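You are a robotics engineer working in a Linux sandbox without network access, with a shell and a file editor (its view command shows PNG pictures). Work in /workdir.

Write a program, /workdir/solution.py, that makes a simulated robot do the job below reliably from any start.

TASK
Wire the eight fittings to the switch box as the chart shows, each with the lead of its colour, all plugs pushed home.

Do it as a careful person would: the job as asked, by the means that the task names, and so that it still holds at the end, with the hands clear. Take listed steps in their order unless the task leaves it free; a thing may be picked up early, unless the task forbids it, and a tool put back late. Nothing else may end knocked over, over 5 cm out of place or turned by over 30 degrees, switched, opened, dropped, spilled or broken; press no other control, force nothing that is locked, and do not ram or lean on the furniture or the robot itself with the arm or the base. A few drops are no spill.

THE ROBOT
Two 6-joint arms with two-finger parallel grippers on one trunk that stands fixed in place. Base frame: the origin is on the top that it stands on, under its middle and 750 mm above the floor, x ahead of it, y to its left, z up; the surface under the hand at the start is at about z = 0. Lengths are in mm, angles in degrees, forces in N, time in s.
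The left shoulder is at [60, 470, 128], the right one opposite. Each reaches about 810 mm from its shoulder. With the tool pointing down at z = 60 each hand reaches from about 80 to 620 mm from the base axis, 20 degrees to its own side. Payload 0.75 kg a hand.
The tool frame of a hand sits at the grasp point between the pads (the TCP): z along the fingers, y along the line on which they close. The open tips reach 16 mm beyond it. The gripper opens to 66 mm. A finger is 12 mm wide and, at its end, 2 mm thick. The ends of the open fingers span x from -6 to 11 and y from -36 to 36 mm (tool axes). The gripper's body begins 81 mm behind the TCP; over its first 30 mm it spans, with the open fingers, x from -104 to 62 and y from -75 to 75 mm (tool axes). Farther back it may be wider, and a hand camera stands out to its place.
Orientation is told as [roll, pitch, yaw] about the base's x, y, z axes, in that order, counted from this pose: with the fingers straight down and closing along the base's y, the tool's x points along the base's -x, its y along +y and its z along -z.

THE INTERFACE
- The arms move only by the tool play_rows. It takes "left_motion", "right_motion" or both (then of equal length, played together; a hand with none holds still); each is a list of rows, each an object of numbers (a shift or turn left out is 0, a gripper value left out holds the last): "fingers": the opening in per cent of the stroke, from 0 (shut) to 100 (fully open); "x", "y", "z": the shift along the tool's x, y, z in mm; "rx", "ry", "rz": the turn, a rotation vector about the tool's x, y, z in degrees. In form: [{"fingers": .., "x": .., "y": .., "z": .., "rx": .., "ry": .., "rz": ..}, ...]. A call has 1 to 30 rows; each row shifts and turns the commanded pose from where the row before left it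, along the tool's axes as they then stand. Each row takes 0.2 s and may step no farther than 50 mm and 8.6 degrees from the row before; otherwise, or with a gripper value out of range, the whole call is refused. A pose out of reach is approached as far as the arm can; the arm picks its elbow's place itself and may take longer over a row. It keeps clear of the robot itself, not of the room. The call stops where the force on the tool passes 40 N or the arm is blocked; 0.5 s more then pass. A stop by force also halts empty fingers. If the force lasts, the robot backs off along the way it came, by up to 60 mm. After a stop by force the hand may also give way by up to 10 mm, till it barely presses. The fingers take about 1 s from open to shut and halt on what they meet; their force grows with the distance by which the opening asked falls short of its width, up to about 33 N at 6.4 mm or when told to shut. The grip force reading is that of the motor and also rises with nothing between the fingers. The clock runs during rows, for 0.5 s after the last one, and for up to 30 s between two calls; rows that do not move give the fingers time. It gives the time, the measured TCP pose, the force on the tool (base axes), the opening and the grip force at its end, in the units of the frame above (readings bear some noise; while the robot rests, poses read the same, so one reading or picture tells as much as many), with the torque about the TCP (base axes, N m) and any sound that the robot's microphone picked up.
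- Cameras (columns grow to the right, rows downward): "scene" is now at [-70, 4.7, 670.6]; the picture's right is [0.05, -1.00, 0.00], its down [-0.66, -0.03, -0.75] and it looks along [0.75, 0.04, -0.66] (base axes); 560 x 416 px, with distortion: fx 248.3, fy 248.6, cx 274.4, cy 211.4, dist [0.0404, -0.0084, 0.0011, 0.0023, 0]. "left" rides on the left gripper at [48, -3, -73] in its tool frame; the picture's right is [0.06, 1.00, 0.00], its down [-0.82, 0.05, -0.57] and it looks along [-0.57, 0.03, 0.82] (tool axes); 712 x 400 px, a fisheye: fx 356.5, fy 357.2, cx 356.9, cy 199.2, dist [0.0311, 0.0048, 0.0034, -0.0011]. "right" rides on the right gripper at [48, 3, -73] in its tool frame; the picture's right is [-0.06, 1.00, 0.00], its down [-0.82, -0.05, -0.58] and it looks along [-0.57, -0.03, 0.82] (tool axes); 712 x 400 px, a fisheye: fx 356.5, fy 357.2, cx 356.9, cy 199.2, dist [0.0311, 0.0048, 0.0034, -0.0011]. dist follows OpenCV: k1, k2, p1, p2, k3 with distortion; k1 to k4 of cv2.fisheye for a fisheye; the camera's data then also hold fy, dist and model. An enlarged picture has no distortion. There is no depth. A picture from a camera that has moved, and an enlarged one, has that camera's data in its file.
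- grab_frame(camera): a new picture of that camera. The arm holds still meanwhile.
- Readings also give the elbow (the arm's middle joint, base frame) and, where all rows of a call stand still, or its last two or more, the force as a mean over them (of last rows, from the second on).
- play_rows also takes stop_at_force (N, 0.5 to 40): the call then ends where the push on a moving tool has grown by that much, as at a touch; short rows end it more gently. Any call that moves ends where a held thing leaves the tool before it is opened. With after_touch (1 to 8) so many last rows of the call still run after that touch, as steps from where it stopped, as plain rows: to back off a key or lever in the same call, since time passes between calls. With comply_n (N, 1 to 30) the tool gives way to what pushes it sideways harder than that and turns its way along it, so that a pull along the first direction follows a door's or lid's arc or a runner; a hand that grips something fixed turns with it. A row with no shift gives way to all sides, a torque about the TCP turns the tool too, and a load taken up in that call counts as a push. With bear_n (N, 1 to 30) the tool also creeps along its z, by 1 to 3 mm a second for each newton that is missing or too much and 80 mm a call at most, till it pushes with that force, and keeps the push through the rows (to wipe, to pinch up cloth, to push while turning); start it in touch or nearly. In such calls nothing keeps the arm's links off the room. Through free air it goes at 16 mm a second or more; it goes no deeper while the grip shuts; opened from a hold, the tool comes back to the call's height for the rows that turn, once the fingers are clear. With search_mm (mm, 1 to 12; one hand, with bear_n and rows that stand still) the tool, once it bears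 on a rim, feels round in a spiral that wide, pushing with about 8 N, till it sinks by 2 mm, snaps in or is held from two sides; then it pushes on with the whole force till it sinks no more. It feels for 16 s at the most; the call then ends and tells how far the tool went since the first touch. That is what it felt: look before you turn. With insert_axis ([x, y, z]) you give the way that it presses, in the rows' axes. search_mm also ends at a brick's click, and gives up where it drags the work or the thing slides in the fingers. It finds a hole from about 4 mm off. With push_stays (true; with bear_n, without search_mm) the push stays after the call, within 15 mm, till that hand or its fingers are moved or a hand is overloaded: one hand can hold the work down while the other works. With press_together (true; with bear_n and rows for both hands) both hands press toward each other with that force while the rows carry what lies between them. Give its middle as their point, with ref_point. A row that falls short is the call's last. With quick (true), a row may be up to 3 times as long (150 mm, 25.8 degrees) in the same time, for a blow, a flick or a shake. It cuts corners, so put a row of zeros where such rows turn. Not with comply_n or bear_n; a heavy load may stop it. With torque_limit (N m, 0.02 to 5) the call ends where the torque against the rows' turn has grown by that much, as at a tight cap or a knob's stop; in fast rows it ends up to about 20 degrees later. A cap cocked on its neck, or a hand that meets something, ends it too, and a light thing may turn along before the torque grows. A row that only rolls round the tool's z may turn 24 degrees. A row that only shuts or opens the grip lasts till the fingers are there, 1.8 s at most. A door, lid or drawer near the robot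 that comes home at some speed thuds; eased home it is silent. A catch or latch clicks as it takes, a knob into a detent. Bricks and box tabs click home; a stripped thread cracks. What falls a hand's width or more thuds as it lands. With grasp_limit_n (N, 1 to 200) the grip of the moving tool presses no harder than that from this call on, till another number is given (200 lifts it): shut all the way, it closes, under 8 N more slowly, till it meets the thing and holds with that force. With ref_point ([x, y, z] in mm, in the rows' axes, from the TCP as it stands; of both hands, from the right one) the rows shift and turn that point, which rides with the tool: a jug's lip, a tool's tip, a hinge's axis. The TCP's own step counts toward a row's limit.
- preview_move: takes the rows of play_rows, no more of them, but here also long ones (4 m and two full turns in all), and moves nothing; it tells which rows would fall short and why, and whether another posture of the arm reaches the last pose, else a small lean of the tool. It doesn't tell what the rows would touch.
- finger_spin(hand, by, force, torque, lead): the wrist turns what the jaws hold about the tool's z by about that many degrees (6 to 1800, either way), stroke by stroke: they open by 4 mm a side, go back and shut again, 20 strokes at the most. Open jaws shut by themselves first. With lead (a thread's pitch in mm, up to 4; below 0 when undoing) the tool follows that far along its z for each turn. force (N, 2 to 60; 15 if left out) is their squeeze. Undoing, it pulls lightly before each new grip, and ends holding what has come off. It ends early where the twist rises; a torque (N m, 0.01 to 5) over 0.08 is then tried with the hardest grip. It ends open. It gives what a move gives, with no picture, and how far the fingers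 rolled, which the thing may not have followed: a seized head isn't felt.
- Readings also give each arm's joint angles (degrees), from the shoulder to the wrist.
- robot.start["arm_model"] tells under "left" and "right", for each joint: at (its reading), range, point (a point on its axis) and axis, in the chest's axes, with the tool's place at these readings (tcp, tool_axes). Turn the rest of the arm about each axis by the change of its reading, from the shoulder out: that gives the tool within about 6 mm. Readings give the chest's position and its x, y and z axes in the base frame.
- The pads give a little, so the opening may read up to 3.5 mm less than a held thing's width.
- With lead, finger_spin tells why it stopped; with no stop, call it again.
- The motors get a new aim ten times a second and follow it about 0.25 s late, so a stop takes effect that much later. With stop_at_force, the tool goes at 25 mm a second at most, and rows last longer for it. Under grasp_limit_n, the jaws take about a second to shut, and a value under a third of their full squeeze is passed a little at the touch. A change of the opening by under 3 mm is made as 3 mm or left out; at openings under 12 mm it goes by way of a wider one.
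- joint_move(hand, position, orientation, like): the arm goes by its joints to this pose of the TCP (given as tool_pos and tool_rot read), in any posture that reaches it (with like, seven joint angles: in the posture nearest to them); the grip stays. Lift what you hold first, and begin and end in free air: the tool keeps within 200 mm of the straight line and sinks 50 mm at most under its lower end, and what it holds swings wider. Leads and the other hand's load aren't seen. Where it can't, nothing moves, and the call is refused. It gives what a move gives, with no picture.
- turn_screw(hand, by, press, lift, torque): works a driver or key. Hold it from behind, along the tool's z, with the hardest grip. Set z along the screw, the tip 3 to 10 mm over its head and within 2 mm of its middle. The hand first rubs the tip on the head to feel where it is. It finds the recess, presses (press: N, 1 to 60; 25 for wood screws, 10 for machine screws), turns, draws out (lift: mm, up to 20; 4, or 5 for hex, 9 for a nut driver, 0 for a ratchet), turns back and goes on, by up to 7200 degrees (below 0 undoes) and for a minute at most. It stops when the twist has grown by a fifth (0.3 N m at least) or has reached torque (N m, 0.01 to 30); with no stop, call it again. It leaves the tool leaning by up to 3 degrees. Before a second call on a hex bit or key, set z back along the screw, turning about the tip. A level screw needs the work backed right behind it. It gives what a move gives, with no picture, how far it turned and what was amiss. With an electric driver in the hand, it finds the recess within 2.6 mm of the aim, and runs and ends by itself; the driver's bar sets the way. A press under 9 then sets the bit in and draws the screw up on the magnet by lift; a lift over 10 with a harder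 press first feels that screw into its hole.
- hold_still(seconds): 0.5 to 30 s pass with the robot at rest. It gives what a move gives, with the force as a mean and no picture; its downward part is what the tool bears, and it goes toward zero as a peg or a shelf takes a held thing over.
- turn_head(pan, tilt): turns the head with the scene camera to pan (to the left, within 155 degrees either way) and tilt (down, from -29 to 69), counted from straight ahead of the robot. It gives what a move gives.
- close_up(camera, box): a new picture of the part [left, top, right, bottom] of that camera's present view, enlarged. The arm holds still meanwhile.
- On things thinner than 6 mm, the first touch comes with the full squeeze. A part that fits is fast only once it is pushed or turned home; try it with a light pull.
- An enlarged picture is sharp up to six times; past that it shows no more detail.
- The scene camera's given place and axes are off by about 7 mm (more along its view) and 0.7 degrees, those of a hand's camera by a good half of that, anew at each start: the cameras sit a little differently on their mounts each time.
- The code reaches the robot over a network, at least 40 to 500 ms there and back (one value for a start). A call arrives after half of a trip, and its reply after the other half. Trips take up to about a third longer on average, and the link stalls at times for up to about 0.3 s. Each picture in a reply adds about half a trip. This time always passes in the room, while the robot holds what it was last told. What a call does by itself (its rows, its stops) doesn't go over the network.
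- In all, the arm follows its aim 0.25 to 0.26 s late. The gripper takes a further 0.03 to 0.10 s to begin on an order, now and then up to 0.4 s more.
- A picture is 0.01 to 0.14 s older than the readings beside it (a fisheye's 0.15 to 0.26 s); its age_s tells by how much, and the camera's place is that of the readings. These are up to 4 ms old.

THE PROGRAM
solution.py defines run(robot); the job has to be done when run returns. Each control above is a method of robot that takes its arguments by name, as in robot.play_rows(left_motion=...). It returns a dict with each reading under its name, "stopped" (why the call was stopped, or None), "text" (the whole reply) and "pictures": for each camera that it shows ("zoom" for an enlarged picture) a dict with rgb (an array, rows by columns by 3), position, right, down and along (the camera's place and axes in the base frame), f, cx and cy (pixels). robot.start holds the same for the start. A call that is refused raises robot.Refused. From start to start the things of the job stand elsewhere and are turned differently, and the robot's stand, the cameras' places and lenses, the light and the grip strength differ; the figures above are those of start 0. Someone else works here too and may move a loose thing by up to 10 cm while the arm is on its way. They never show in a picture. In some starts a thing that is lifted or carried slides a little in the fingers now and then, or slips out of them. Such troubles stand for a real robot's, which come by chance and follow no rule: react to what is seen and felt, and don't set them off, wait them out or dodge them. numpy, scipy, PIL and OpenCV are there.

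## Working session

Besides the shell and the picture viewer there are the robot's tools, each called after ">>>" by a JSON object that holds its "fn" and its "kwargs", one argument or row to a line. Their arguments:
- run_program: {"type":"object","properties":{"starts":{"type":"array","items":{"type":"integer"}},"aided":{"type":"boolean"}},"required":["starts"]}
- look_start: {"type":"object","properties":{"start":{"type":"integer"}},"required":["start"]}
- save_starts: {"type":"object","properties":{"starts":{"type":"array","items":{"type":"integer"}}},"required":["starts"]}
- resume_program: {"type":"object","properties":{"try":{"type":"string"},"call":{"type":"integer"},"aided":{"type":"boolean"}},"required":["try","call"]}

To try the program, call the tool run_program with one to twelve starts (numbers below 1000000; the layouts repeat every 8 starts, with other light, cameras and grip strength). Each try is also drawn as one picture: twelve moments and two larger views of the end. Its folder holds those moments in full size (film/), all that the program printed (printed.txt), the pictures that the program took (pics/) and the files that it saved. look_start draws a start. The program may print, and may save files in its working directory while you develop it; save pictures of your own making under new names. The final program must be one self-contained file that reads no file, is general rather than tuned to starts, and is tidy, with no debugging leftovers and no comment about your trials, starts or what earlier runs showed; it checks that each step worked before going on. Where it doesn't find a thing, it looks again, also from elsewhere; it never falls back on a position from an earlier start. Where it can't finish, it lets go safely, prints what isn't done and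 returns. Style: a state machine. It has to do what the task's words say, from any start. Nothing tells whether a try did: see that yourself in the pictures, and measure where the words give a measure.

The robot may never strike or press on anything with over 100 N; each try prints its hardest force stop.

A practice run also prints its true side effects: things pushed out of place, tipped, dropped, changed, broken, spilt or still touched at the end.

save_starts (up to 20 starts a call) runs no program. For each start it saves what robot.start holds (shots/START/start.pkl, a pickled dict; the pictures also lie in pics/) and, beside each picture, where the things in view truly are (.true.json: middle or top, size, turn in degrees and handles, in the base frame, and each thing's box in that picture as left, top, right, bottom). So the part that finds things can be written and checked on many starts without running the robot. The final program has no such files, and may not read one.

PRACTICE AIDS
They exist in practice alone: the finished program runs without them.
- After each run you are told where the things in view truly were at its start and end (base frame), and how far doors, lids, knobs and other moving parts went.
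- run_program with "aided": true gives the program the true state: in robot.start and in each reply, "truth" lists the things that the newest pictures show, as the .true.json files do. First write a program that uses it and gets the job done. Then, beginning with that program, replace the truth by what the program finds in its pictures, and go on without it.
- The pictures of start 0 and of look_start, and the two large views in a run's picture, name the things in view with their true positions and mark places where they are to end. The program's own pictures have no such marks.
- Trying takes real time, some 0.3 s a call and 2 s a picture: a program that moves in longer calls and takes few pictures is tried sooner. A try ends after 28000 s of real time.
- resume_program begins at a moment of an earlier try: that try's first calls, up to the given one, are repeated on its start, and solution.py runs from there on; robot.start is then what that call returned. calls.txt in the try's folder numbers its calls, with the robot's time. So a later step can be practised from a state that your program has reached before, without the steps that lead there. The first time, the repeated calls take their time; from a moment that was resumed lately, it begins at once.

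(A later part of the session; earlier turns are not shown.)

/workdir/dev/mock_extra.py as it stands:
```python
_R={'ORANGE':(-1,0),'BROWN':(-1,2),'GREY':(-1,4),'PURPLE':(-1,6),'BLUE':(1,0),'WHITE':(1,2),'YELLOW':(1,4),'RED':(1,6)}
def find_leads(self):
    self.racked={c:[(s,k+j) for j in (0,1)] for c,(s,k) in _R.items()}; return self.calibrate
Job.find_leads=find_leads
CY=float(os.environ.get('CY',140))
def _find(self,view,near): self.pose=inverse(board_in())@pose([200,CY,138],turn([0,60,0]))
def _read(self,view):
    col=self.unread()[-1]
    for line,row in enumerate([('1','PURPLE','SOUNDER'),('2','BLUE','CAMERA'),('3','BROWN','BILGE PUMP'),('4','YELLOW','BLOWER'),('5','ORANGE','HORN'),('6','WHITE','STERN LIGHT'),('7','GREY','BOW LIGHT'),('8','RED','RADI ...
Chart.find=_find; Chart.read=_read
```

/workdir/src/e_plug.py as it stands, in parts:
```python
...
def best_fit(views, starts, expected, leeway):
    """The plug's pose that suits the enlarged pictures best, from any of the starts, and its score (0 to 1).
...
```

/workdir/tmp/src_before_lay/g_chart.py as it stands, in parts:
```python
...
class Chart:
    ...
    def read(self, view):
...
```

View /workdir/tmp/m.png

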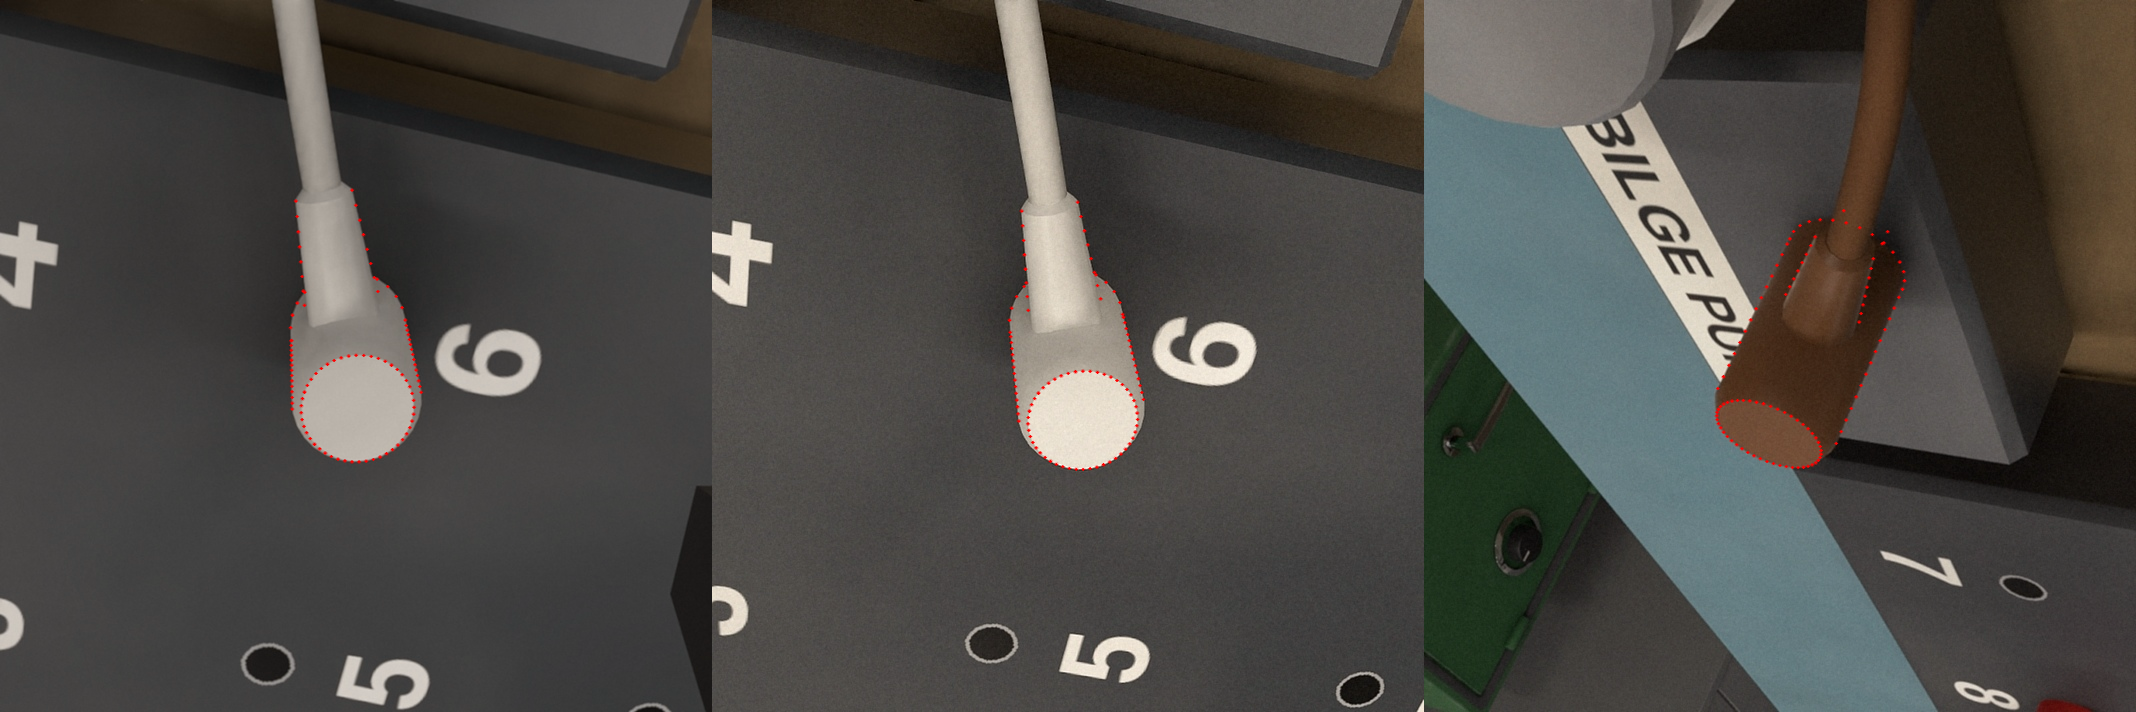

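```bash
cd /workdir; ls; cat mk.sh; cat src/e_plug.py
```

```text
__pycache__
dev
mk.sh
pics
runs
shots
solution.py
src
start0
tmp
#!/bin/bash
cd /workdir; cat src/[a-y]_*.py dev/log.py dev/$1.py > solution.py; python3 -m py_compile solution.py && wc -l solution.py; date

# ---------------------------------------------------------------- colours

def white_in(view):
    """The colour that the labels' white has in a view of the board."""
    points = np.concatenate([grid(place, (10, 30), 1) for place, _ in WHOLE_MARKS if abs(place[1]) > 50])
    return np.percentile(view.sample(view.rgb, points)[view.inside(view.project(points))], 85, axis=0)


def unlike(shares, colour):
    """How far colours, given as shares of white, are from that of a lead."""
    seen, known = np.log(np.asarray(shares) + 0.05), np.log(np.array(COLOURS[colour]) + 0.05)
    brighter = (seen - known).mean(-1)
    return np.hypot(length(seen - known - brighter[..., None]), 0.7 * brighter)


def racked_leads(view):
    """The two holes of the rails that each lead stands in, by its colour, and the worst misfit of a colour."""
    seen = []
    for place in RAILS.values():
        faces = grid(place + BARREL_HEIGHT * UP, (7, 7), 1), grid(place + MIDDLE - [BARREL_RADIUS, 0, 0], (9, 5), 1, UP)
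        seen.append(sum(np.median(view.sample(view.rgb, face), (0, 1)) for face in faces))
    shares = seen / np.mean(seen, 0) * np.mean(list(COLOURS.values()), 0)
    misfits = np.repeat([unlike(shares, colour) for colour in COLOURS], 2, 0)
    ends, holes = linear_sum_assignment(misfits ** 2)
    pairs = [[list(RAILS)[k] for k in pair] for pair in holes.reshape(-1, 2)]
    return dict(zip(COLOURS, pairs)), misfits[ends, holes].max()


def likeness(shares, colour):
    """How well (0 to 1) colours, given as shares of white, pass for that of a lead in light or shade."""
    known = np.array(COLOURS[colour], np.float32)
    parts = np.stack([known, known ** 2 / known.max()])
    weights = np.clip(shares @ unit(parts).T / length(parts), 0.3, 1.25)
    misfits = length(shares[..., None, :] - weights[..., None] * parts) / (weights * length(parts))
    return np.exp(-(misfits.min(-1) / 0.16) ** 2).astype(np.float32)


# ---------------------------------------------------------------- a plug's pose

CONES = [  # barrel, pin and boot: the two ends (x, y, z, radius), the points to a side, and how sharp these are
    (np.array([[0, 0, 1, BARREL_RADIUS], [0, 0, 21.5, BARREL_RADIUS]]), 14, 0.12),
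    (np.array([[0, 0, -6.5, 2.8], [0, 0, -1, 2.8]]), 4, 0.3),
    (np.array([[8, 0, BOOT_HEIGHT, 4.1], [19, 0, BOOT_HEIGHT, 3.0]]), 8, 0.12),
]
RIMS = [(BARREL_HEIGHT, TOP_RADIUS, 48, 1.0), (0, BARREL_RADIUS, 28, 0.4)]  # height, radius, points, sharpness
CORE = np.vstack([[(x, y, z) for x, y in ((3, 3), (3, -3), (-3, 3), (-3, -3)) for z in range(2, 23, 4)],
                  [(x, 0, BOOT_HEIGHT) for x in range(9, 25, 2)]])


def in_plug(points):
    x, y, z = np.moveaxis(points, -1, 0)
    barrel = (np.hypot(x, y) < np.minimum(BARREL_RADIUS, TOP_RADIUS + (BARREL_HEIGHT - z) / 2) - 0.15) & (np.abs(z - 12) < 11.9)
    return barrel | ((np.hypot(y, z - BOOT_HEIGHT) < 4.7 - 0.1 * x) & (np.abs(x - 10) < 10))


def outline(view, plug):
    """The points of a plug's outline that a view can show, in its own frame, their normals in the picture and sharpness."""
    eye, lines = carried(inverse(plug), view.T[:3, 3]), []
    for ends, count, sharp in CONES:
        axis = np.linspace(*ends, count)
        for side in (-1, 1):
            out = side * unit(np.cross(ends[1, :3] - ends[0, :3], eye - axis[:, :3]))
            points = axis[:, :3] + axis[:, 3:] * out
            lines.append((points, np.gradient(points, axis=0), out, np.full(count, sharp)))
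    for height, radius, count, sharp in RIMS:
        angles = np.linspace(0, 2 * np.pi, count, endpoint=False)
        out = np.c_[np.cos(angles), np.sin(angles), np.zeros(count)]
        lines.append((height * UP + radius * out, np.cross(UP, out), out, np.full(count, sharp)))
    points, along, out, sharp = (np.concatenate(part) for part in zip(*lines))
    sight = points + np.array([0.7, 1.5, 3, 5, 8, 12, 17, 24])[:, None, None] * unit(eye - points)
    edge_on = (np.abs(unit(eye - points)[:, 2]) < 0.08) & (np.sum(out * (eye - points), 1) < -1)
    shown = ~in_plug(sight).any(0) & ~edge_on
    pixels, ahead, beyond = view.project(carried(plug, [points[shown], (points + along / 4)[shown], (points + out)[shown]]))
    normals = unit(ahead - pixels)[:, ::-1] * [1, -1]
    return points[shown], normals * np.sign(np.sum(normals * (beyond - pixels), 1))[:, None], sharp[shown]


class Edges:
    """How strongly a picture's colour steps across given lines; smooth shading does not count."""

    def __init__(self, view, blur):
        logs = np.log(view.rgb + 25)
        self.slopes = [[cv2.Sobel(cv2.GaussianBlur(logs, (0, 0), sigma), -1, *order) * blur / 8 for order in ((1, 0), (0, 1))]
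                       for sigma in (blur, 3.5 * blur)]

    def across(self, pixels, normals):
        """The strength (0 to 1) of edges at a 2-D array of pixels."""
        at, u, v = pixels.astype(np.float32), normals[..., :1], normals[..., 1:]
        (x, y), (wide_x, wide_y) = ([cv2.remap(slope, at, None, cv2.INTER_LINEAR) for slope in pair] for pair in self.slopes)
        return np.tanh(np.maximum(length(x * u + y * v) - length(y * u - x * v) - length(wide_x * u + wide_y * v), 0) / 0.02)


def scale_at(view, plug):
    """Pixels to the mm in an enlarged picture."""
    return view.f[0] / length(carried(plug, MIDDLE) - view.T[:3, 3])


def leniently(points, edges, colours):
    """A score from the mean edge strength at chosen points of an outline, and the mean likeness at chosen ones of the core."""
    return edges(slice(None)) * (0.5 + 0.5 * colours(slice(None)))


def strictly(points, edges, colours):
    """The like, but low unless boot, top and barrel all show."""
    boot, top = points[:, 0] > 7.5, points[:, 2] > 23
    parts = [edges(part) if part.sum() > 2 else 0.3 for part in (boot, top, ~boot & ~top)]
    return np.cbrt(parts[0] * parts[1] * parts[2] * colours(CORE[:, 0] > 7.5) * colours(CORE[:, 0] < 7.5))


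def matches(view, colour, guesses, reach, step, judge):
    """The guesses, each moved across the view by up to reach mm to where it fits best, and their scores."""
    pitch, span = step * scale_at(view, guesses[0]), int(reach / step)
    edges, like = Edges(view, 0.8 * pitch), likeness(cv2.GaussianBlur(view.rgb, (0, 0), pitch) / view.white, colour)
    pixels = np.stack(np.meshgrid(*(np.arange(0, size - 1, pitch) for size in view.grey.shape[::-1])), -1)
    maps = [edges.across(pixels, direction(22.5 * k)[:2]) for k in range(8)]
    maps.append(cv2.remap(like, pixels.astype(np.float32), None, cv2.INTER_LINEAR))
    maps = np.pad(np.array(maps, np.float32), ((0, 0), (span + 100,) * 2, (span + 100,) * 2), constant_values=0.2)

    def mean_over(points, layers):
        cells = np.clip(np.round(view.project(points) / pitch).astype(int), -99, np.array(pixels.shape[1::-1]) + 98) + 100
        total = np.zeros((2 * span + 1, 2 * span + 1), np.float32)
        for (j, i), k in zip(cells, layers):
            total += maps[k, i:i + 2 * span + 1, j:j + 2 * span + 1]
        return total / len(cells)

    poses, best, eye = [], [], view.T[:3, 3]
    for guess in guesses:
        points, normals, _ = outline(view, guess)
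        layers = np.round(heading(normals.T) / 22.5).astype(int) % 8
        scores = judge(points, lambda part: mean_over(carried(guess, points[part]), layers[part]),
                       lambda part: mean_over(carried(guess, CORE[part]), itertools.repeat(8)))
        shift = (np.array(np.unravel_index(scores.argmax(), scores.shape))[::-1] - span) * pitch
        middle = carried(guess, MIDDLE)
        swing = turn(np.degrees(np.cross(unit(middle - eye), view.rays(view.project(middle) + shift)[0])))
        poses.append(pose(eye, swing) @ pose(-eye) @ guess)
        best.append(scores.max())
    return np.array(poses), np.array(best)


def likely_poses(view, colour, guesses, reach, step=0.4):
    poses, scores = matches(view, colour, guesses, reach, step, leniently)
    return list(poses[np.argsort(-scores)])


def fitted(views, edges, plug, expected, leeway, bands=(1.2, 1.0, 0.8, 0.6, 0.45, 0.3, 0.25, 0.25)):
    """A plug's pose drawn onto the edges in the views, and how much of its outline shows there (0 to 1)."""
    for band in bands:
        rows, errors, shown = [np.diag(1 / leeway)], [gap(plug, expected) / leeway], []
        for view, edge in zip(views, edges):
            points, normals, sharp = outline(view, plug)
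            pixels, scale = view.project(carried(plug, points)), scale_at(view, plug)
            inside = view.inside(pixels, 8)
            offsets = np.linspace(-band, band, 29)
            strength = edge.across(pixels + offsets[:, None, None] * scale * normals, normals)
            weights = strength ** 4 * (np.abs(np.arange(29)[:, None] - strength.argmax(0)) < 6) + 1e-12
            error = offsets @ weights / weights.sum(0)
            trust = sharp * inside * np.minimum(strength.max(0) * 2, 1) / np.hypot(0.4 * band, error)
            moved = view.project([carried(nudged(plug, step), points) for step in np.eye(6) / 10])
            rows.append((np.sum((moved - pixels) * normals, 2) * 10 / scale * trust).T)
            errors.append(error * trust)
            shown += list(strength[7:22].max(0)[inside])
        plug = nudged(plug, np.linalg.lstsq(np.vstack(rows), np.concatenate(errors), rcond=None)[0])
    return plug, float(np.sum(shown) / max(len(shown), 50 * len(views)))


def varied(plug, turns, shifts=(np.zeros(3),)):
    """The pose turned about the middle of the plug's top and shifted, in all the given ways."""
    return [pose(shift) @ swung(plug, BARREL_HEIGHT * UP, vector) for vector in turns for shift in shifts]


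def best_fit(views, starts, expected, leeway):
    """The plug's pose that suits the enlarged pictures best, from any of the starts, and its score (0 to 1).

    The leeway tells by how much it is likely to be shifted and turned from the expected pose.
    """
    edges = [Edges(view, max(1.2, 0.1 * scale_at(view, starts[0]))) for view in views]
    fits = []
    for size in (2, 1, 0):
        fits += [fitted(views, edges, start, expected, np.array(leeway)) for start in starts]
        best = max(fits, key=lambda fit: fit[1])
        sight = (best[0][:3, 3] - views[0].T[:3, 3]) / 50
        starts = varied(best[0], np.vstack([np.eye(3), -np.eye(3)]) * 5 * size) + varied(best[0], [0 * UP], [size * sight, -size * sight])
        if best[1] > 0.86:
            break
    return best


def held_plug(zoom, colour, expected, hand, swing=24):
    """The pose of a plug in the fingers, where it may have slid and swung, and its score."""
    guesses = varied(expected, np.outer(np.arange(-swing, swing + 1, 4), hand[:3, 1]), np.outer([-6, -3, 0, 3, 6], zoom.T[:3, 2]))
    return best_fit([zoom], [expected] + likely_poses(zoom, colour, guesses, 10)[:6], expected, [2, 2, 2, 5, 5, 10])


def standing_plug(zooms, colour, place, last_azimuth):
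    """The pose of a plug that stands in a hole, however it is turned and though it may lean, and its score."""
    leans = [np.zeros(3)] + [lean * direction(azimuth) for lean in (14, 28) for azimuth in range(0, 360, 45)]
    guesses = [pose(place + length(lean) / 5 * UP, turn(lean) @ turn(azimuth * UP)) for lean in leans for azimuth in range(0, 360, 15)]
    starts = [start for zoom in zooms for start in likely_poses(zoom, colour, guesses, 8, 0.6)[:4]]
    expected, leeway = upright(place + UP, last_azimuth), [0.7, 0.7, 2, 1e3, 1e3, 1e3]
    found, score = best_fit(zooms, starts + [expected], expected, leeway)
    turned = settled(zooms, colour, [found @ upright(0 * UP, azimuth) for azimuth in range(0, 360, 20)])[0][0]
    return (found, score) if found[:3, 0] @ turned[:3, 0] > 0.9 else best_fit(zooms, [turned], expected, leeway)


def any_way_round(middle):
    """Poses of a plug with its middle at a place, in all the ways that it can come to rest."""
    turns = [turn(lean * direction(azimuth)) @ turn(roll * UP) for lean in range(0, 121, 20) for roll in range(0, 360, 24)
             for azimuth in np.linspace(0, 360, max(1, round(18 * np.sin(np.radians(lean)))), endpoint=False)]
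    return [pose(middle - R @ MIDDLE, R) for R in turns if R[2, 0] > -0.7]


def without(view, plugs):
    """The view with these plugs blotted out, and the board's marks where nothing covers them."""
    view = copy.copy(view)
    view.rgb = view.rgb.copy()
    for place, picture in SHORT_MARKS:
        for seen, score in find_mark(view, place, picture, 2):
            if score > 0.85:
                corners = seen + [[1, 1, 0], [1, -1, 0], [-1, -1, 0], [-1, 1, 0]] * np.r_[picture.shape, 0] / (2 * MARK_SCALE) * 1.03
                cv2.fillConvexPoly(view.rgb, view.project(corners).round().astype(np.int32), (0, 0, 0))
    for plug in plugs:
        ends = view.project(carried(plug, [4 * UP, 21 * UP]))
        if view.inside(ends, -100).all():
            cv2.line(view.rgb, *ends.astype(int).tolist(), (0, 0, 0), int(14 * scale_at(view, plug)))
    return view


def rating(view, edge, colour, plug):
    """How surely (0 to 1) a view shows a plug of this colour at the pose."""
    points, normals, _ = outline(view, plug)
    offsets = np.linspace(-0.4, 0.4, 5)[:, None, None] * scale_at(view, plug)
    strength = edge.across(view.project(carried(plug, points)) + offsets * normals, normals).max(0)
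    like = likeness(view.sample(view.rgb, carried(plug, CORE)[None])[0] / view.white, colour)
    return strictly(points, lambda part: strength[part].mean(), lambda part: like[part].mean())


def settled(views, colour, starts):
    """Rough poses of a plug drawn onto the edges in the views, each with its rating, the best first."""
    coarse, fine = ([Edges(view, max(1.2, blur * scale_at(view, starts[0]))) for view in views] for blur in (0.7, 0.1))
    fits, leeway = [], np.array([12, 12, 12, 30, 30, 30])
    for start in starts:
        plug = fitted(views, coarse, start, start, leeway, (3, 2.5, 2, 1.5))[0]
        plug = fitted(views, fine, plug, start, leeway, (1.5, 1.2, 1, 0.7, 0.5, 0.3))[0]
        fits.append((plug, np.mean([rating(view, edge, colour, plug) for view, edge in zip(views, fine)])))
    return sorted(fits, key=lambda fit: -fit[1])


def spread_out(poses, most):
    """The first of these poses of a plug, with no more than the given number at any one place."""
    kept = []
    for plug in poses:
        if len(kept) < 60 and sum(length(carried(plug, MIDDLE) - carried(other, MIDDLE)) < 18 for other in kept) < most:
            kept.append(plug)
    return kept


def sightings(zoom, colour):
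    """The places in a wide view where a loose plug may be, the likeliest first."""
    spots = zoom.at_height(np.array(list(itertools.product((1, 3, 5), repeat=2))) / 6 * zoom.grey.shape[::-1], PANEL_Z)
    poses, scores = map(np.concatenate, zip(*(matches(zoom, colour, any_way_round(spot), 34, 1.0, strictly) for spot in spots)))
    fits = settled([zoom], colour, spread_out(poses[np.argsort(-scores)], 4))
    likely = spread_out([plug for plug, score in fits if score > max(0.42, fits[0][1] - 0.12)], 1)
    return [zoom.at_height(zoom.project(carried(plug, MIDDLE)), PANEL_Z)[0] for plug in likely]


def loose_plug(zooms, colour, middle):
    """The pose of a plug that two or more views show somewhere near a place, and its rating."""
    eyes = np.array([zoom.T[:3, 3] for zoom in zooms])[:, None]
    for reach in (32, 6):
        poses, scores = map(np.array, zip(*(matches(zoom, colour, any_way_round(middle), reach, 0.9, strictly) for zoom in zooms)))
        rays = unit(poses[..., :3, :] @ [*MIDDLE, 1] - eyes)
        across = np.eye(3) - rays[..., None] * rays[..., None, :]
        middles = np.linalg.solve(across.sum(0) + 1e-4 * np.eye(3), (across @ eyes[..., None]).sum(0))[..., 0]
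        apart = length((across @ (middles - eyes)[..., None])[..., 0]).mean(0)
        order = np.argsort(np.minimum(apart / 30, 0.3) - scores.mean(0))[:16]
        middle = np.clip(middles[order[0]], middle - 45, middle + 45)
    starts = [pose(middles[k] - poses[0, k, :3, :3] @ MIDDLE, poses[0, k, :3, :3]) for k in order]
    best = settled(zooms, colour, starts)[0][0]
    turns = [np.zeros(3), *(angle * axis for axis in best[:3, :3].T for angle in (-20, 20, 180))]
    return settled(zooms, colour, [swung(best, MIDDLE, vector) for vector in turns])[0]
```

```bash
cd /workdir; cat dev/t_boot.py; wc -l src/*.py
```

```text
exec(open('/workdir/dev/lib.py').read())
import random; random.seed(int(sys.argv[1]))
O=[o for o in pickle.load(open('/workdir/tmp/boots.pkl','rb')) if o['score']>.6]
bad=[o for o in O if o['true'] is not None and abs(wrapped(o['boot']-o['true']))>45]
good=[o for o in O if o not in bad]
S=random.sample(bad,30) if sys.argv[1]=='0' else random.sample(good,int(sys.argv[2]))
t0=time.time()
for o in S:
    try: Z=[asview(pickle.load(open('/workdir/runs/%s/it/%s.pkl'%(o['run'],t),'rb'))[4]) for t in o['ids']]
    except Exception as e: continue
    hole=min(HOLES.values(),key=lambda h:length(h-o['p']))
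    true=o['boot'] if o['true'] is None else o['true']; T,s=standing_plug(Z,o['col'],hole,90*np.sign(hole[1]) if o['true'] is None else true)
    print(o['run'],o['ids'],o['col'],o['state'],'was %.2f b%d z%.1f l%d'%(o['score'],o['boot'],o['p'][2],o['lean']),'now %.2f b%d z%.1f l%d'%(s,heading(T[:3,0]),T[2,3],lean_of(T)),'WRONG' if abs(wrapped(heading(T[:3,0])-true))>20 else '')
print((time.time()-t0)/len(S))
  135 src/a_head.py
  136 src/b_view.py
  125 src/c_marks.py
  342 src/d_arm.py
  281 src/e_plug.py
   70 src/g_chart.py
  141 src/h_plan.py
  492 src/j_job.py
    4 src/z_run.py
 1726 total
```

```bash
cd /workdir; python3 - <<'E'
p='src/e_plug.py'
s=open(p).read()
old=s[s.index("    found, score = best_fit(zooms, starts + [expected], expected, leeway)\n"):s.index("def any_way_round")]
new="    return best_fit(zooms, starts + [expected], expected, leeway)\n\n\n"
open('tmp/e_plug_settled.py','w').write(s)
s=s.replace(old,new)
open(p,'w').write(s)
E
(timeout 500 python3 dev/t_boot.py 0 > tmp/b0.txt 2>&1 &) ; timeout 500 python3 dev/t_boot.py 1 80 > tmp/b1.txt 2>&1; sleep 5; grep -c . tmp/b0.txt tmp/b1.txt; grep WRONG tmp/b0.txt tmp/b1.txt; tail -1 tmp/b0.txt tmp/b1.txt
```

```text
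tmp/b0.txt:31
tmp/b1.txt:81
tmp/b0.txt:027_start202 [227] WHITE check was 0.92 b-56 z37.0 l0 now 0.91 b-71 z36.8 l0 WRONGtail: option used in invalid context -- 1
```

```bash
cd /workdir; cat src/j_job.py
```

```text
# ---------------------------------------------------------------- the job

HOME_WITHIN = 1.5
DETOUR = 25  # the cost of setting a plug down in a rail to take it anew
RELAY = 5  # the cost of passing a plug from arm to arm by way of its fitting's socket
SPAN = 245  # how far apart a lead's plugs can be without a pull on the cable
PATIENCE = 20  # troubles with one plug
RESTARTS = 6
TIME_LIMIT = 6000  # s


class Plug:
    """One end of a lead. Its place is a key of HOLES, or None while it is not known to stand in one."""

    def __init__(self, colour, place, goal):
        self.colour, self.place, self.goal = colour, place, goal
        self.pose = self.rest = upright(HOLES[place], 90 * place[0])  # as it is, and as it last lay by itself
        self.partner, self.tried = None, []
        self.troubles, self.fumbles, self.handovers = 0, 0, 0
        self.within = HOME_WITHIN  # how far above its socket it may seem to stand
        self.strayed = False  # whether it has lain loose, so that its cable may have sunk behind a fitting
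        self.tows = False  # whether it is to pull its partner out of a place where that cannot be taken

    def __str__(self):
        return f"the {self.colour.lower()} plug for {self.goal}"

    @property
    def home(self):
        return self.place == self.goal and self.pose[2, 3] < SOCKETS[self.goal][2] + self.within

    def carrying_height(self, T):
        """How high to carry it over a pose: clear of the other plugs and, if it has strayed, with its cable lifted too."""
        if self.partner.place not in SOCKETS:
            return 80
        rise = np.sqrt(max(0, SPAN ** 2 - length((T - self.partner.pose)[:2, 3]) ** 2))
        return max(105, PANEL_Z + rise * self.strayed)


class Job:
    """The state machine: each state does one step and returns the next state."""

    def __init__(self, robot):
        self.robot = robot
        self.arms = {side: Arm(robot, side) for side in SIDES}
        self.arm = self.arms["left"]
        self.plugs, self.plug, self.held = [], None, None
        self.unchecked, self.restarts, self.sighted = [], 0, None

    # Getting ready

    def park(self, arm):
        above = arm.highest(arm.hand, max(0, 220 - arm.hand[2, 3]))
        arm.go(above, arm.base @ pose([300, 400 * SIDES[arm.side], 330], from_angles([0, 0, 0])), pace=45)

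    def use(self, arm):
        if arm is not self.arm:
            self.park(self.arm)
        self.arm = arm
        return arm

    def scene_zoom(self, point):
        """An enlarged picture from the head of what lies round a point of the base frame."""
        middle, half = self.head.project(point), self.head.f * [335, 230] / length(point - self.head.T[:3, 3])
        box = np.clip(np.r_[middle - half, middle + half], 0, np.tile(self.head.grey.shape[::-1], 2))
        return View(self.robot.close_up(camera="scene", box=[int(v) for v in box])["pictures"]["zoom"])

    def find_board(self):
        """Finds the board roughly. Where wired leads hide its marks, the hands' cameras search round its last place."""
        for arm in self.arms.values():
            self.park(arm)
        self.robot.turn_head(pan=(0, 10, -10)[self.restarts % 3], tilt=48)
        self.head = View(self.robot.grab_frame(camera="scene")["pictures"]["scene"])
        for y in (0, 200, -200):
            middle = np.array([480.0, y, PANEL_Z])
            board = board_in(self.scene_zoom(middle), middle, 5 if self.plugs else 7)
            if board is not None:
                break
        if board is None and not self.plugs:
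            raise Trouble("the board is not to be seen")
        for arm in self.arms.values():
            arm.start_over(arm.base if board is None else inverse(board))
        return self.calibrate if self.plugs else self.find_leads

    def find_leads(self):
        board = inverse(self.arm.base)
        view = self.scene_zoom(carried(board, PANEL_Z * UP))
        places, pixels = agreeing_marks(view.within(board), 40)
        for radius in (6, 3):
            board = refitted(view, board, places, pixels, [20, 20, 20, 2, 2, 2])
            places, pixels = near_marks(view.within(board), radius)
        self.racked, misfit = racked_leads(view.within(board))
        if misfit > 0.5:
            raise Trouble("the leads are not all to be seen in the rails")
        return self.calibrate

    def look(self, wide=0):
        view = self.arm.picture()
        self.marks = self.arm.fix(view, wide)
        return view

    def calibrate(self):
        for side in ("right", "left"):
            arm, s, views, wide = self.use(self.arms[side]), SIDES[side], [], 50
            for x, y, z, tilt, azimuth in ((-60, 130, 190, 0, -45), (0, 130, 150, -10, -70), (-60, 200, 140, 0, -90),
                                           (30, 100, 130, -25, -50), (0, 330, 140, 0, -70)):
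                arm.go(pose([x, y * s, z + 15 * (self.restarts % 3)], from_angles([0, tilt, azimuth * s])), pace=40, fingers=66)
                views.append(self.look(wide))
                wide = wide if not self.marks else 30 if wide > 30 else 0
            for _ in range(3):
                shift, score = fingertip_shift(views[0], np.max([view.grey for view in views], 0), arm.mount)
                arm.mount, arm.flange = pose(-shift) @ arm.mount, arm.flange @ pose(shift)
            if wide or score < 0.85:
                raise Trouble(f"the {side} camera does not find its bearings")
            arm.white = white_in(views[1])
        return self.read_chart

    def read_chart(self):
        chart = self.arms["left"].chart = self.arms["right"].chart = Chart()
        for attempt, y in enumerate((90, 0, -90, 190, 40, -180, 280, 130)):
            if chart.pose is None:
                aim = carried(self.arm.base, [200, y, chart.MIDDLE_Z])
            else:
                aim = chart.middle(chart.unread()[-1]) + [0, (0, 30, -30)[attempt % 3], 0]
            arm = self.use(self.arms["left" if carried(inverse(self.arm.base), aim)[1] > -80 else "right"])
            arm.go(arm.seeing(aim, -162 * SIDES[arm.side], 350, 15, arm.mount[:3, 2]), pace=45)
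            view = self.look()
            if chart.pose is None:
                chart.find(view, aim)
            if chart.pose is not None:
                chart.read(view)
            if not chart.unread():
                arm.go(pose([0, 200 * SIDES[arm.side], 200], from_angles([0, 0, -80 * SIDES[arm.side]])), pace=45)
                return self.choose if self.plugs else self.order_leads
        raise Trouble("the chart cannot be read")

    def order_leads(self):
        leads = []
        for number, colour, fitting in self.arm.chart.lines():
            first, second = sorted(self.racked[colour], key=lambda hole: length(RAILS[hole] - SOCKETS[fitting]))
            lead = Plug(colour, first, fitting), Plug(colour, second, number)
            lead[0].partner, lead[1].partner = lead[::-1]
            leads.append(lead)
        self.plugs = [plug for lead in sorted(leads, key=urgency) for plug in lead]
        return self.choose

    # Deciding

    def choose(self):
        waiting = [plug for plug in self.plugs if (plug.tows or not plug.home) and plug.troubles < PATIENCE]
        if waiting and self.arm.reply["time"] < TIME_LIMIT:
            self.plug = max(waiting, key=lambda plug: plug.tows)
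            return self.plan
        return self.inspect if self.unchecked else self.finish

    def planner(self, arm, plug):
        return Planner(arm, [other.pose for other in self.plugs if other is not plug])

    def berths(self):
        """The rails' free holes, each with the way that the plug's cable would leave it and a cost."""
        plug, taken = self.plug, [other.place for other in self.plugs if other is not self.plug]
        berths = {hole: berth(hole, plug.rest, plug.partner.pose) for hole in RAILS if hole not in taken}
        return [(hole, azimuth, strain + 2 * plug.tried.count(hole)) for hole, (azimuth, strain) in berths.items()]

    def straight_way(self, arm, plug, socket, other):
        """The cost and the hold for taking a plug to a socket in one go."""
        planner = self.planner(arm, plug)
        holds = UPRIGHT_HOLDS if plug.place else ALL_HOLDS
        return planner.taking(plug.pose, holds, lambda grasp, bound: planner.seating(grasp, socket, other, bound)[0])

    def best_way(self, arm):
        """The cost and the hold for taking the plug to its socket, or else to a rail."""
        plug, planner, berths = self.plug, self.planner(arm, self.plug), self.berths()
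        way = self.straight_way(arm, plug, plug.goal, plug.partner.goal)
        if way[0] < DETOUR:
            return way
        cost, grasp = planner.taking(plug.pose, ALL_HOLDS, lambda grasp, bound: length(carried(grasp, PINCH) - 15 * UP)
                                     + planner.standing(grasp, berths, min(bound, 60))[0])
        return min(way, (cost + DETOUR, grasp), key=lambda way: way[0])

    def plan(self):
        """Picks the arm. Where neither does well, the lead's ends swap, and the one in the fitting moves on to the box."""
        plug, partner = self.plug, self.plug.partner
        arms = [self.arm] + [arm for arm in self.arms.values() if arm is not self.arm and plug.handovers < 3]
        if plug.tows:
            arms = [self.arms["left" if (SOCKETS[plug.goal] + SOCKETS[partner.goal])[1] > 0 else "right"]]
        cost, arm = min(((self.best_way(arm)[0] + 3 * (arm is not self.arm), arm) for arm in arms), key=lambda way: way[0])
        if cost > RELAY and partner.home and partner.goal in FITTINGS and plug.place in RAILS and not partner.tried[2:]:
            swapped = sum(min(self.straight_way(arm, a, b.goal, a.goal)[0] for arm in arms) for a, b in ((plug, partner), (partner, plug)))
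            if swapped + RELAY < cost:
                plug.goal, partner.goal = partner.goal, plug.goal
                self.plug = partner
                return self.plan
        sighted, self.sighted = self.sighted == (plug, arm), None
        plug.handovers += arm is not self.arm
        self.use(arm)
        return self.grasp if sighted else self.locate

    # Looking for a plug

    def view_of(self, point, azimuth, distance=150, half=90):
        self.arm.go(self.arm.seeing(point, azimuth * SIDES[self.arm.side], distance), pace=40, fingers=66)
        return self.arm.zoom(self.look(), point, half)

    def stands(self, plug):
        """Whether a plug stands in its hole; looks from more sides while its pose is in doubt."""
        zooms, hole = [], HOLES[plug.place]
        for azimuth in (-80, -20, -130):
            zooms.append(self.view_of(hole + 16 * UP, azimuth))
            found, score = standing_plug(zooms, plug.colour, hole, heading(plug.pose[:3, 0]))
            plain = score > 0.78 and lean_of(found) < 8 and (plug.place in RAILS or found[2, 3] < hole[2] + plug.within)
            if plain or score > 0.62 and len(zooms) > 1:
                plug.pose = plug.rest = found
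                return True
        return False

    def lies_near(self, plug, middle):
        """Whether a plug that is astray is found near a place."""
        zooms, others = [], [other.pose for other in self.plugs if other is not plug and other.place]
        for azimuth in (-80, -20, -130):
            zooms.append(without(self.view_of(middle, azimuth, 160, 115), others))
            if len(zooms) > 1:
                found, score = loose_plug(zooms, plug.colour, middle)
                if score > (0.72 if len(zooms) < 3 else 0.58):
                    hole = min(HOLES, key=lambda hole: length(HOLES[hole] - found[:3, 3]))
                    plug.place = hole if length(HOLES[hole] - found[:3, 3]) < 3 and lean_of(found) < 20 else None
                    plug.pose = plug.rest = found
                    plug.strayed, self.sighted = True, (plug, self.arm)
                    return True
                if score < 0.35:
                    break
        return False

    def locate(self):
        plug = self.plug
        if plug.place and self.stands(plug):
            return self.grasp if plug.tows or not plug.home else self.choose
        had_place, plug.place = plug.place, None
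        if had_place and not self.marks:
            return self.take_bearings
        return self.choose if self.lies_near(plug, carried(plug.pose, MIDDLE)) else self.search

    def search(self):
        """Looks round where the plug was last seen, and looks closely at whatever seems to be it."""
        plug, last, looked = self.plug, np.r_[self.plug.pose[:2, 3], PANEL_Z], []
        others = [other.pose for other in self.plugs if other is not plug and other.place]
        tiles = [np.array([x, y, PANEL_Z]) for x in (-125, 0, 125) for y in range(-375, 376, 125)]
        for tile in sorted([last, *tiles], key=lambda tile: length(tile - last))[:10]:
            self.use(min(self.arms.values(), key=lambda arm: length(tile - arm.shoulder) - 150 * (arm is self.arm)))
            zoom = without(self.view_of(tile, -80 + 25 * (plug.troubles % 3 - 1), 270, 115), others)
            for place in sightings(zoom, plug.colour)[:2]:
                if all(length(place - other) > 18 for other in looked):
                    looked.append(place)
                    if self.lies_near(plug, place):
                        return self.choose
        plug.troubles += 2
        plug.tows, plug.partner.tows = False, True
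        raise Trouble(f"{plug} is not to be found")

    # Moving a plug

    def measure(self, either_way_up=False):
        """Looks at how the plug lies in the hand, and gives its pose on the board."""
        arm, plug, best = self.arm, self.plug, (None, 0)
        view = self.look()
        for half, swing, flip in [(75, 24, 0), (110, 60, 0)] + [(75, 24, 180)] * either_way_up:
            if best[1] < 0.74 and arm.width > 9:
                expected = arm.hand @ self.held @ swung(np.eye(4), MIDDLE, [flip, 0, 0])
                zoom = arm.zoom(view, carried(expected, 9 * UP), half)
                fit = held_plug(zoom, plug.colour, expected, arm.hand, swing)
                best = fit if fit[1] > max(best[1], 0.65 if flip else 0) else best
        if best[1] < 0.5:
            raise Trouble(f"{plug} is not seen in the hand")
        plug.pose, self.held = best[0], inverse(arm.hand) @ best[0]
        return plug.pose

    def grasp(self):
        arm, plug = self.arm, self.plug
        grasp, plug.handovers = self.best_way(arm)[1], 0
        if grasp is None or plug.fumbles > 1 and not plug.place:
            plug.fumbles, plug.tows, plug.partner.tows = 0, False, not plug.place
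            raise Trouble(f"{plug} cannot be taken as it lies")
        plug.fumbles += 1
        hand = plug.pose @ grasp
        pinched = carried(hand, PINCH)
        back = 24 * upward_across(hand[:3, 1])
        arm.go(raised(pose(back) @ hand, 21), pose(back) @ hand, fingers=OPENING)
        arm.trim(PINCH, pinched + back, 1.5)
        arm.go(hand, pace=8)
        if arm.settle(PINCH, pinched, 1.2) > 8:
            raise Trouble(f"the fingers do not get to {plug}")
        if not 10.5 < arm.grip(0) < 15:
            raise Trouble(f"the fingers did not close on {plug}")
        self.held, self.hole, self.misses, plug.fumbles = inverse(arm.hand) @ plug.pose, plug.place, 0, 0
        if plug.place == plug.goal and not plug.tows and unsteadiness(grasp) < np.inf:
            plug.within = min(plug.within + 0.5, HOME_WITHIN + 1)
            return self.seat
        return self.lift

    def lift(self):
        """Draws the plug out of its hole."""
        arm, plug = self.arm, self.plug
        start = arm.hand[2, 3]
        if plug.place in SOCKETS:
            for force in (8, 14, 20, 26):
                if arm.hand[2, 3] < start + 7:
                    arm.press(carried(self.held, TIP), -8, -force)
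            arm.relax()
        arm.go(arm.highest(arm.hand, max(0, start + 16 - arm.hand[2, 3])), pace=5)
        self.measure(either_way_up=self.hole is None)
        if plug.place and plug.pose[2, 3] < HOLES[plug.place][2] + 7:
            raise Trouble(f"{plug} does not come out")
        plug.place = None
        return self.tow if plug.tows else self.carry

    def tow(self):
        """Lifts the whole lead by this plug, and lets its other end down on the bare board."""
        arm, plug = self.arm, self.plug
        bare = np.array([0.0, 320 * SIDES[arm.side], 15])
        plug.tows, plug.partner.pose = False, pose(bare)
        arm.go(raised(arm.hand, 380), *(pose(bare + z * UP, arm.hand[:3, :3]) for z in (430, 250)), pace=10, stop_at_force=20)
        self.measure()
        return self.carry

    def carry(self):
        """Takes the plug over its socket or, where the hold does not do for that, over a rail."""
        arm, plug, planner, grasp = self.arm, self.plug, self.planner(self.arm, self.plug), inverse(self.held)
        (cost, self.end), self.hole = planner.seating(grasp, plug.goal, plug.partner.goal), plug.goal
        cost += 4 * self.misses
        if cost > DETOUR:
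            other = planner.standing(grasp, self.berths())
            if other[0] + DETOUR < cost:
                _, self.hole, self.end = other
        if self.end is None or self.misses > 9:
            raise Trouble(f"{plug} cannot be set down as it is held")
        if length((plug.pose - self.end)[:2, 3]) > 15 or length(gap(plug.pose, self.end)[3:]) > 20:
            arm.go(*(arm.highest(T @ grasp, plug.carrying_height(T) - T[2, 3]) for T in (plug.pose, self.end)), pace=20)
            self.measure()
            if length(gap(inverse(grasp), self.held)[3:]) > 8:
                return self.carry
        return self.stand if self.hole in RAILS else self.sweep if self.misses > 1 else self.enter

    def hover(self, aside=(0, 0, 0)):
        """Brings the pin's tip just over the hole and gives the tip's place in the hand."""
        for _ in range(3):
            shift = HOLES[self.hole] + 6 * UP + aside - carried(self.end, TIP)
            self.arm.go(pose(shift) @ self.end @ inverse(self.held), pace=8)
            if length(gap(self.measure(), self.end)[3:5]) < 2.5:
                break
        return carried(self.held, TIP)

    def push(self, depth, force):
        tip = carried(self.held, TIP)
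        self.arm.press(tip, max(0, carried(self.arm.hand, tip)[2] - HOLES[self.hole][2] + depth), force)

    def sweep(self):
        """Strokes away from the socket with the pin, to move off any cable that lies in the way."""
        arm, socket = self.arm, SOCKETS[self.hole]
        for azimuth in np.arange(0, 360, 90) + 45 * (len(self.plug.tried) % 2 == 0):
            tip = self.hover(3 * direction(azimuth))
            arm.sink(tip, socket[2])
            start = raised(arm.hand, socket[2] - 1.5 - carried(arm.hand, tip)[2])
            arm.go(pose(16 * direction(azimuth)) @ start, pace=3)
            arm.go(raised(arm.hand, 8), pace=4)
        return self.enter

    def enter(self):
        """Sets the pin on the socket and pushes lightly, to see whether it goes in straight."""
        plug, socket = self.plug, SOCKETS[self.hole]
        aim = socket + (self.misses > 2) * 1.0 * direction(135 * len(plug.tried))
        plug.tried.append(self.hole)
        for _ in range(4):
            if length(self.arm.land(self.hover(), aim)[:2]) < 1.3:
                break
        self.push(4.5, 9)
        found = self.measure()
        if carried(found, TIP)[2] > socket[2] - 2.4 or lean_of(found) > 3.6 + 0.5 * self.misses:
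            self.misses += 1
            return self.lift
        plug.place = self.hole
        return self.seat

    def seat(self):
        """Pushes the plug home."""
        for force in (16, 20, 24):
            self.push(PIN_LENGTH, force)
            snapped = "snap" in self.arm.reply["text"]
            if snapped:
                break
        self.arm.relax()
        if self.measure()[2, 3] < SOCKETS[self.hole][2] + (self.plug.within if snapped else HOME_WITHIN / 2):
            return self.release
        self.misses += 2
        return self.lift

    def stand(self):
        """Sets the pin in a rail's hole and rights the plug there, which swings it in the fingers."""
        arm, plug, hole = self.arm, self.plug, RAILS[self.hole]
        plug.tried.append(self.hole)
        plug.troubles += 1
        arm.land(self.hover(), hole)
        hand, grasp, lean = arm.hand, inverse(self.held), np.cross(self.end[:3, 2], UP)
        steps = [swung(self.end, TIP, share * lean_of(self.end) * unit(lean)) for share in np.linspace(0, 1, 6)]
        depths = np.linspace(4, PIN_LENGTH, 6)
        arm.go(*(pivoted(hand, grasp, pose(hole - depth * UP - carried(step, TIP)) @ step) for step, depth in zip(steps, depths)), pace=3)
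        self.held = inverse(arm.hand) @ pose(hole, steps[-1][:3, :3])
        found = self.measure()
        if length(found[:3, 3] - hole) > 5 or lean_of(found) > 18:
            self.misses += 2
            return self.lift
        plug.place = self.hole
        return self.release

    def release(self):
        arm, plug = self.arm, self.plug
        arm.grip(OPENING - 2)
        self.held = None
        arm.go(arm.highest(arm.hand, 45), pace=10)
        self.unchecked = list(self.plugs)
        return self.check if plug.home else self.choose

    def check(self):
        """Looks whether a plug that was pushed home still is."""
        plug = self.plug
        if not self.stands(plug):
            plug.place = None
        plug.troubles += not plug.home
        return self.choose if self.marks else self.take_bearings

    # Ending

    def inspect(self):
        """Looks at a plug once more, after all have been moved."""
        plug = self.plug = min(self.unchecked, key=lambda plug: length(plug.pose[:3, 3] - self.arm.hand[:3, 3])
                               + 1e3 * (plug.pose[1, 3] * SIDES[self.arm.side] < 0))
        self.unchecked.remove(plug)
        if not plug.home:
            return self.choose
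        self.use(self.arms["left" if plug.pose[1, 3] > 0 else "right"])
        return self.check

    def recover(self):
        """Lets go and backs off; what was being done is taken up anew."""
        arm, plug = self.arm, self.plug
        if plug is None:
            self.restarts += 1
            return self.find_board if self.restarts < RESTARTS else self.finish
        plug.troubles += 1
        arm.relax()
        if self.held is not None:
            plug.pose, self.held = arm.hand @ self.held, None
            plug.pose[2, 3] = min(plug.pose[2, 3], 30)
            if arm.width > 9:
                arm.move(raised(arm.hand, min(0, 20 - self.planner(arm, plug).room(arm.hand, OPENING))), pace=8)
        arm.grip(OPENING)
        arm.move(arm.highest(arm.hand, 50), pace=10)
        return self.take_bearings

    def take_bearings(self):
        """Looks whether the board is still where it was, and finds it anew if not."""
        arm, side = self.arm, SIDES[self.arm.side]
        for each in self.arms.values():
            each.allow_for_a_push()
        arm.go(arm.highest(arm.hand, 40), arm.seeing(np.array([0, 110 * side, PANEL_Z]), -90 * side, 240), pace=40, fingers=66)
        self.look()
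        if self.marks:
            return self.choose
        self.plug = None
        raise Trouble("the board is not where it was")

    def finish(self):
        if not self.plugs:
            print("not done: no lead is wired")
        for plug in self.plugs:
            if not plug.home:
                print(f"not done: {plug} is not home")
        self.park(self.arm)

    def after_trouble_in(self, state):
        if state == self.finish:
            return None
        return self.choose if self.plug and state in (self.recover, self.take_bearings) else self.recover

    def work(self):
        state = self.find_board
        while state:
            try:
                state = state()
            except (Trouble, self.robot.Refused, ValueError, IndexError, cv2.error) as trouble:
                print(f"{state.__name__}: {trouble}")
                state = self.after_trouble_in(state)
```

```bash
cd /workdir; ./mk.sh x6; (CY=19 timeout 550 python3 dev/mock.py 4 > tmp/mock4.txt 2>&1 &); CY=49 timeout 550 python3 dev/mock.py 0 > tmp/mock0.txt 2>&1; sleep 3; tail -n 8 tmp/mock0.txt; tail -n 8 tmp/mock4.txt
```

```text
1800 solution.py
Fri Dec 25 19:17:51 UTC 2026
start 0
  time 706.8 low {}
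start 4
  time 653.2 low {}
```

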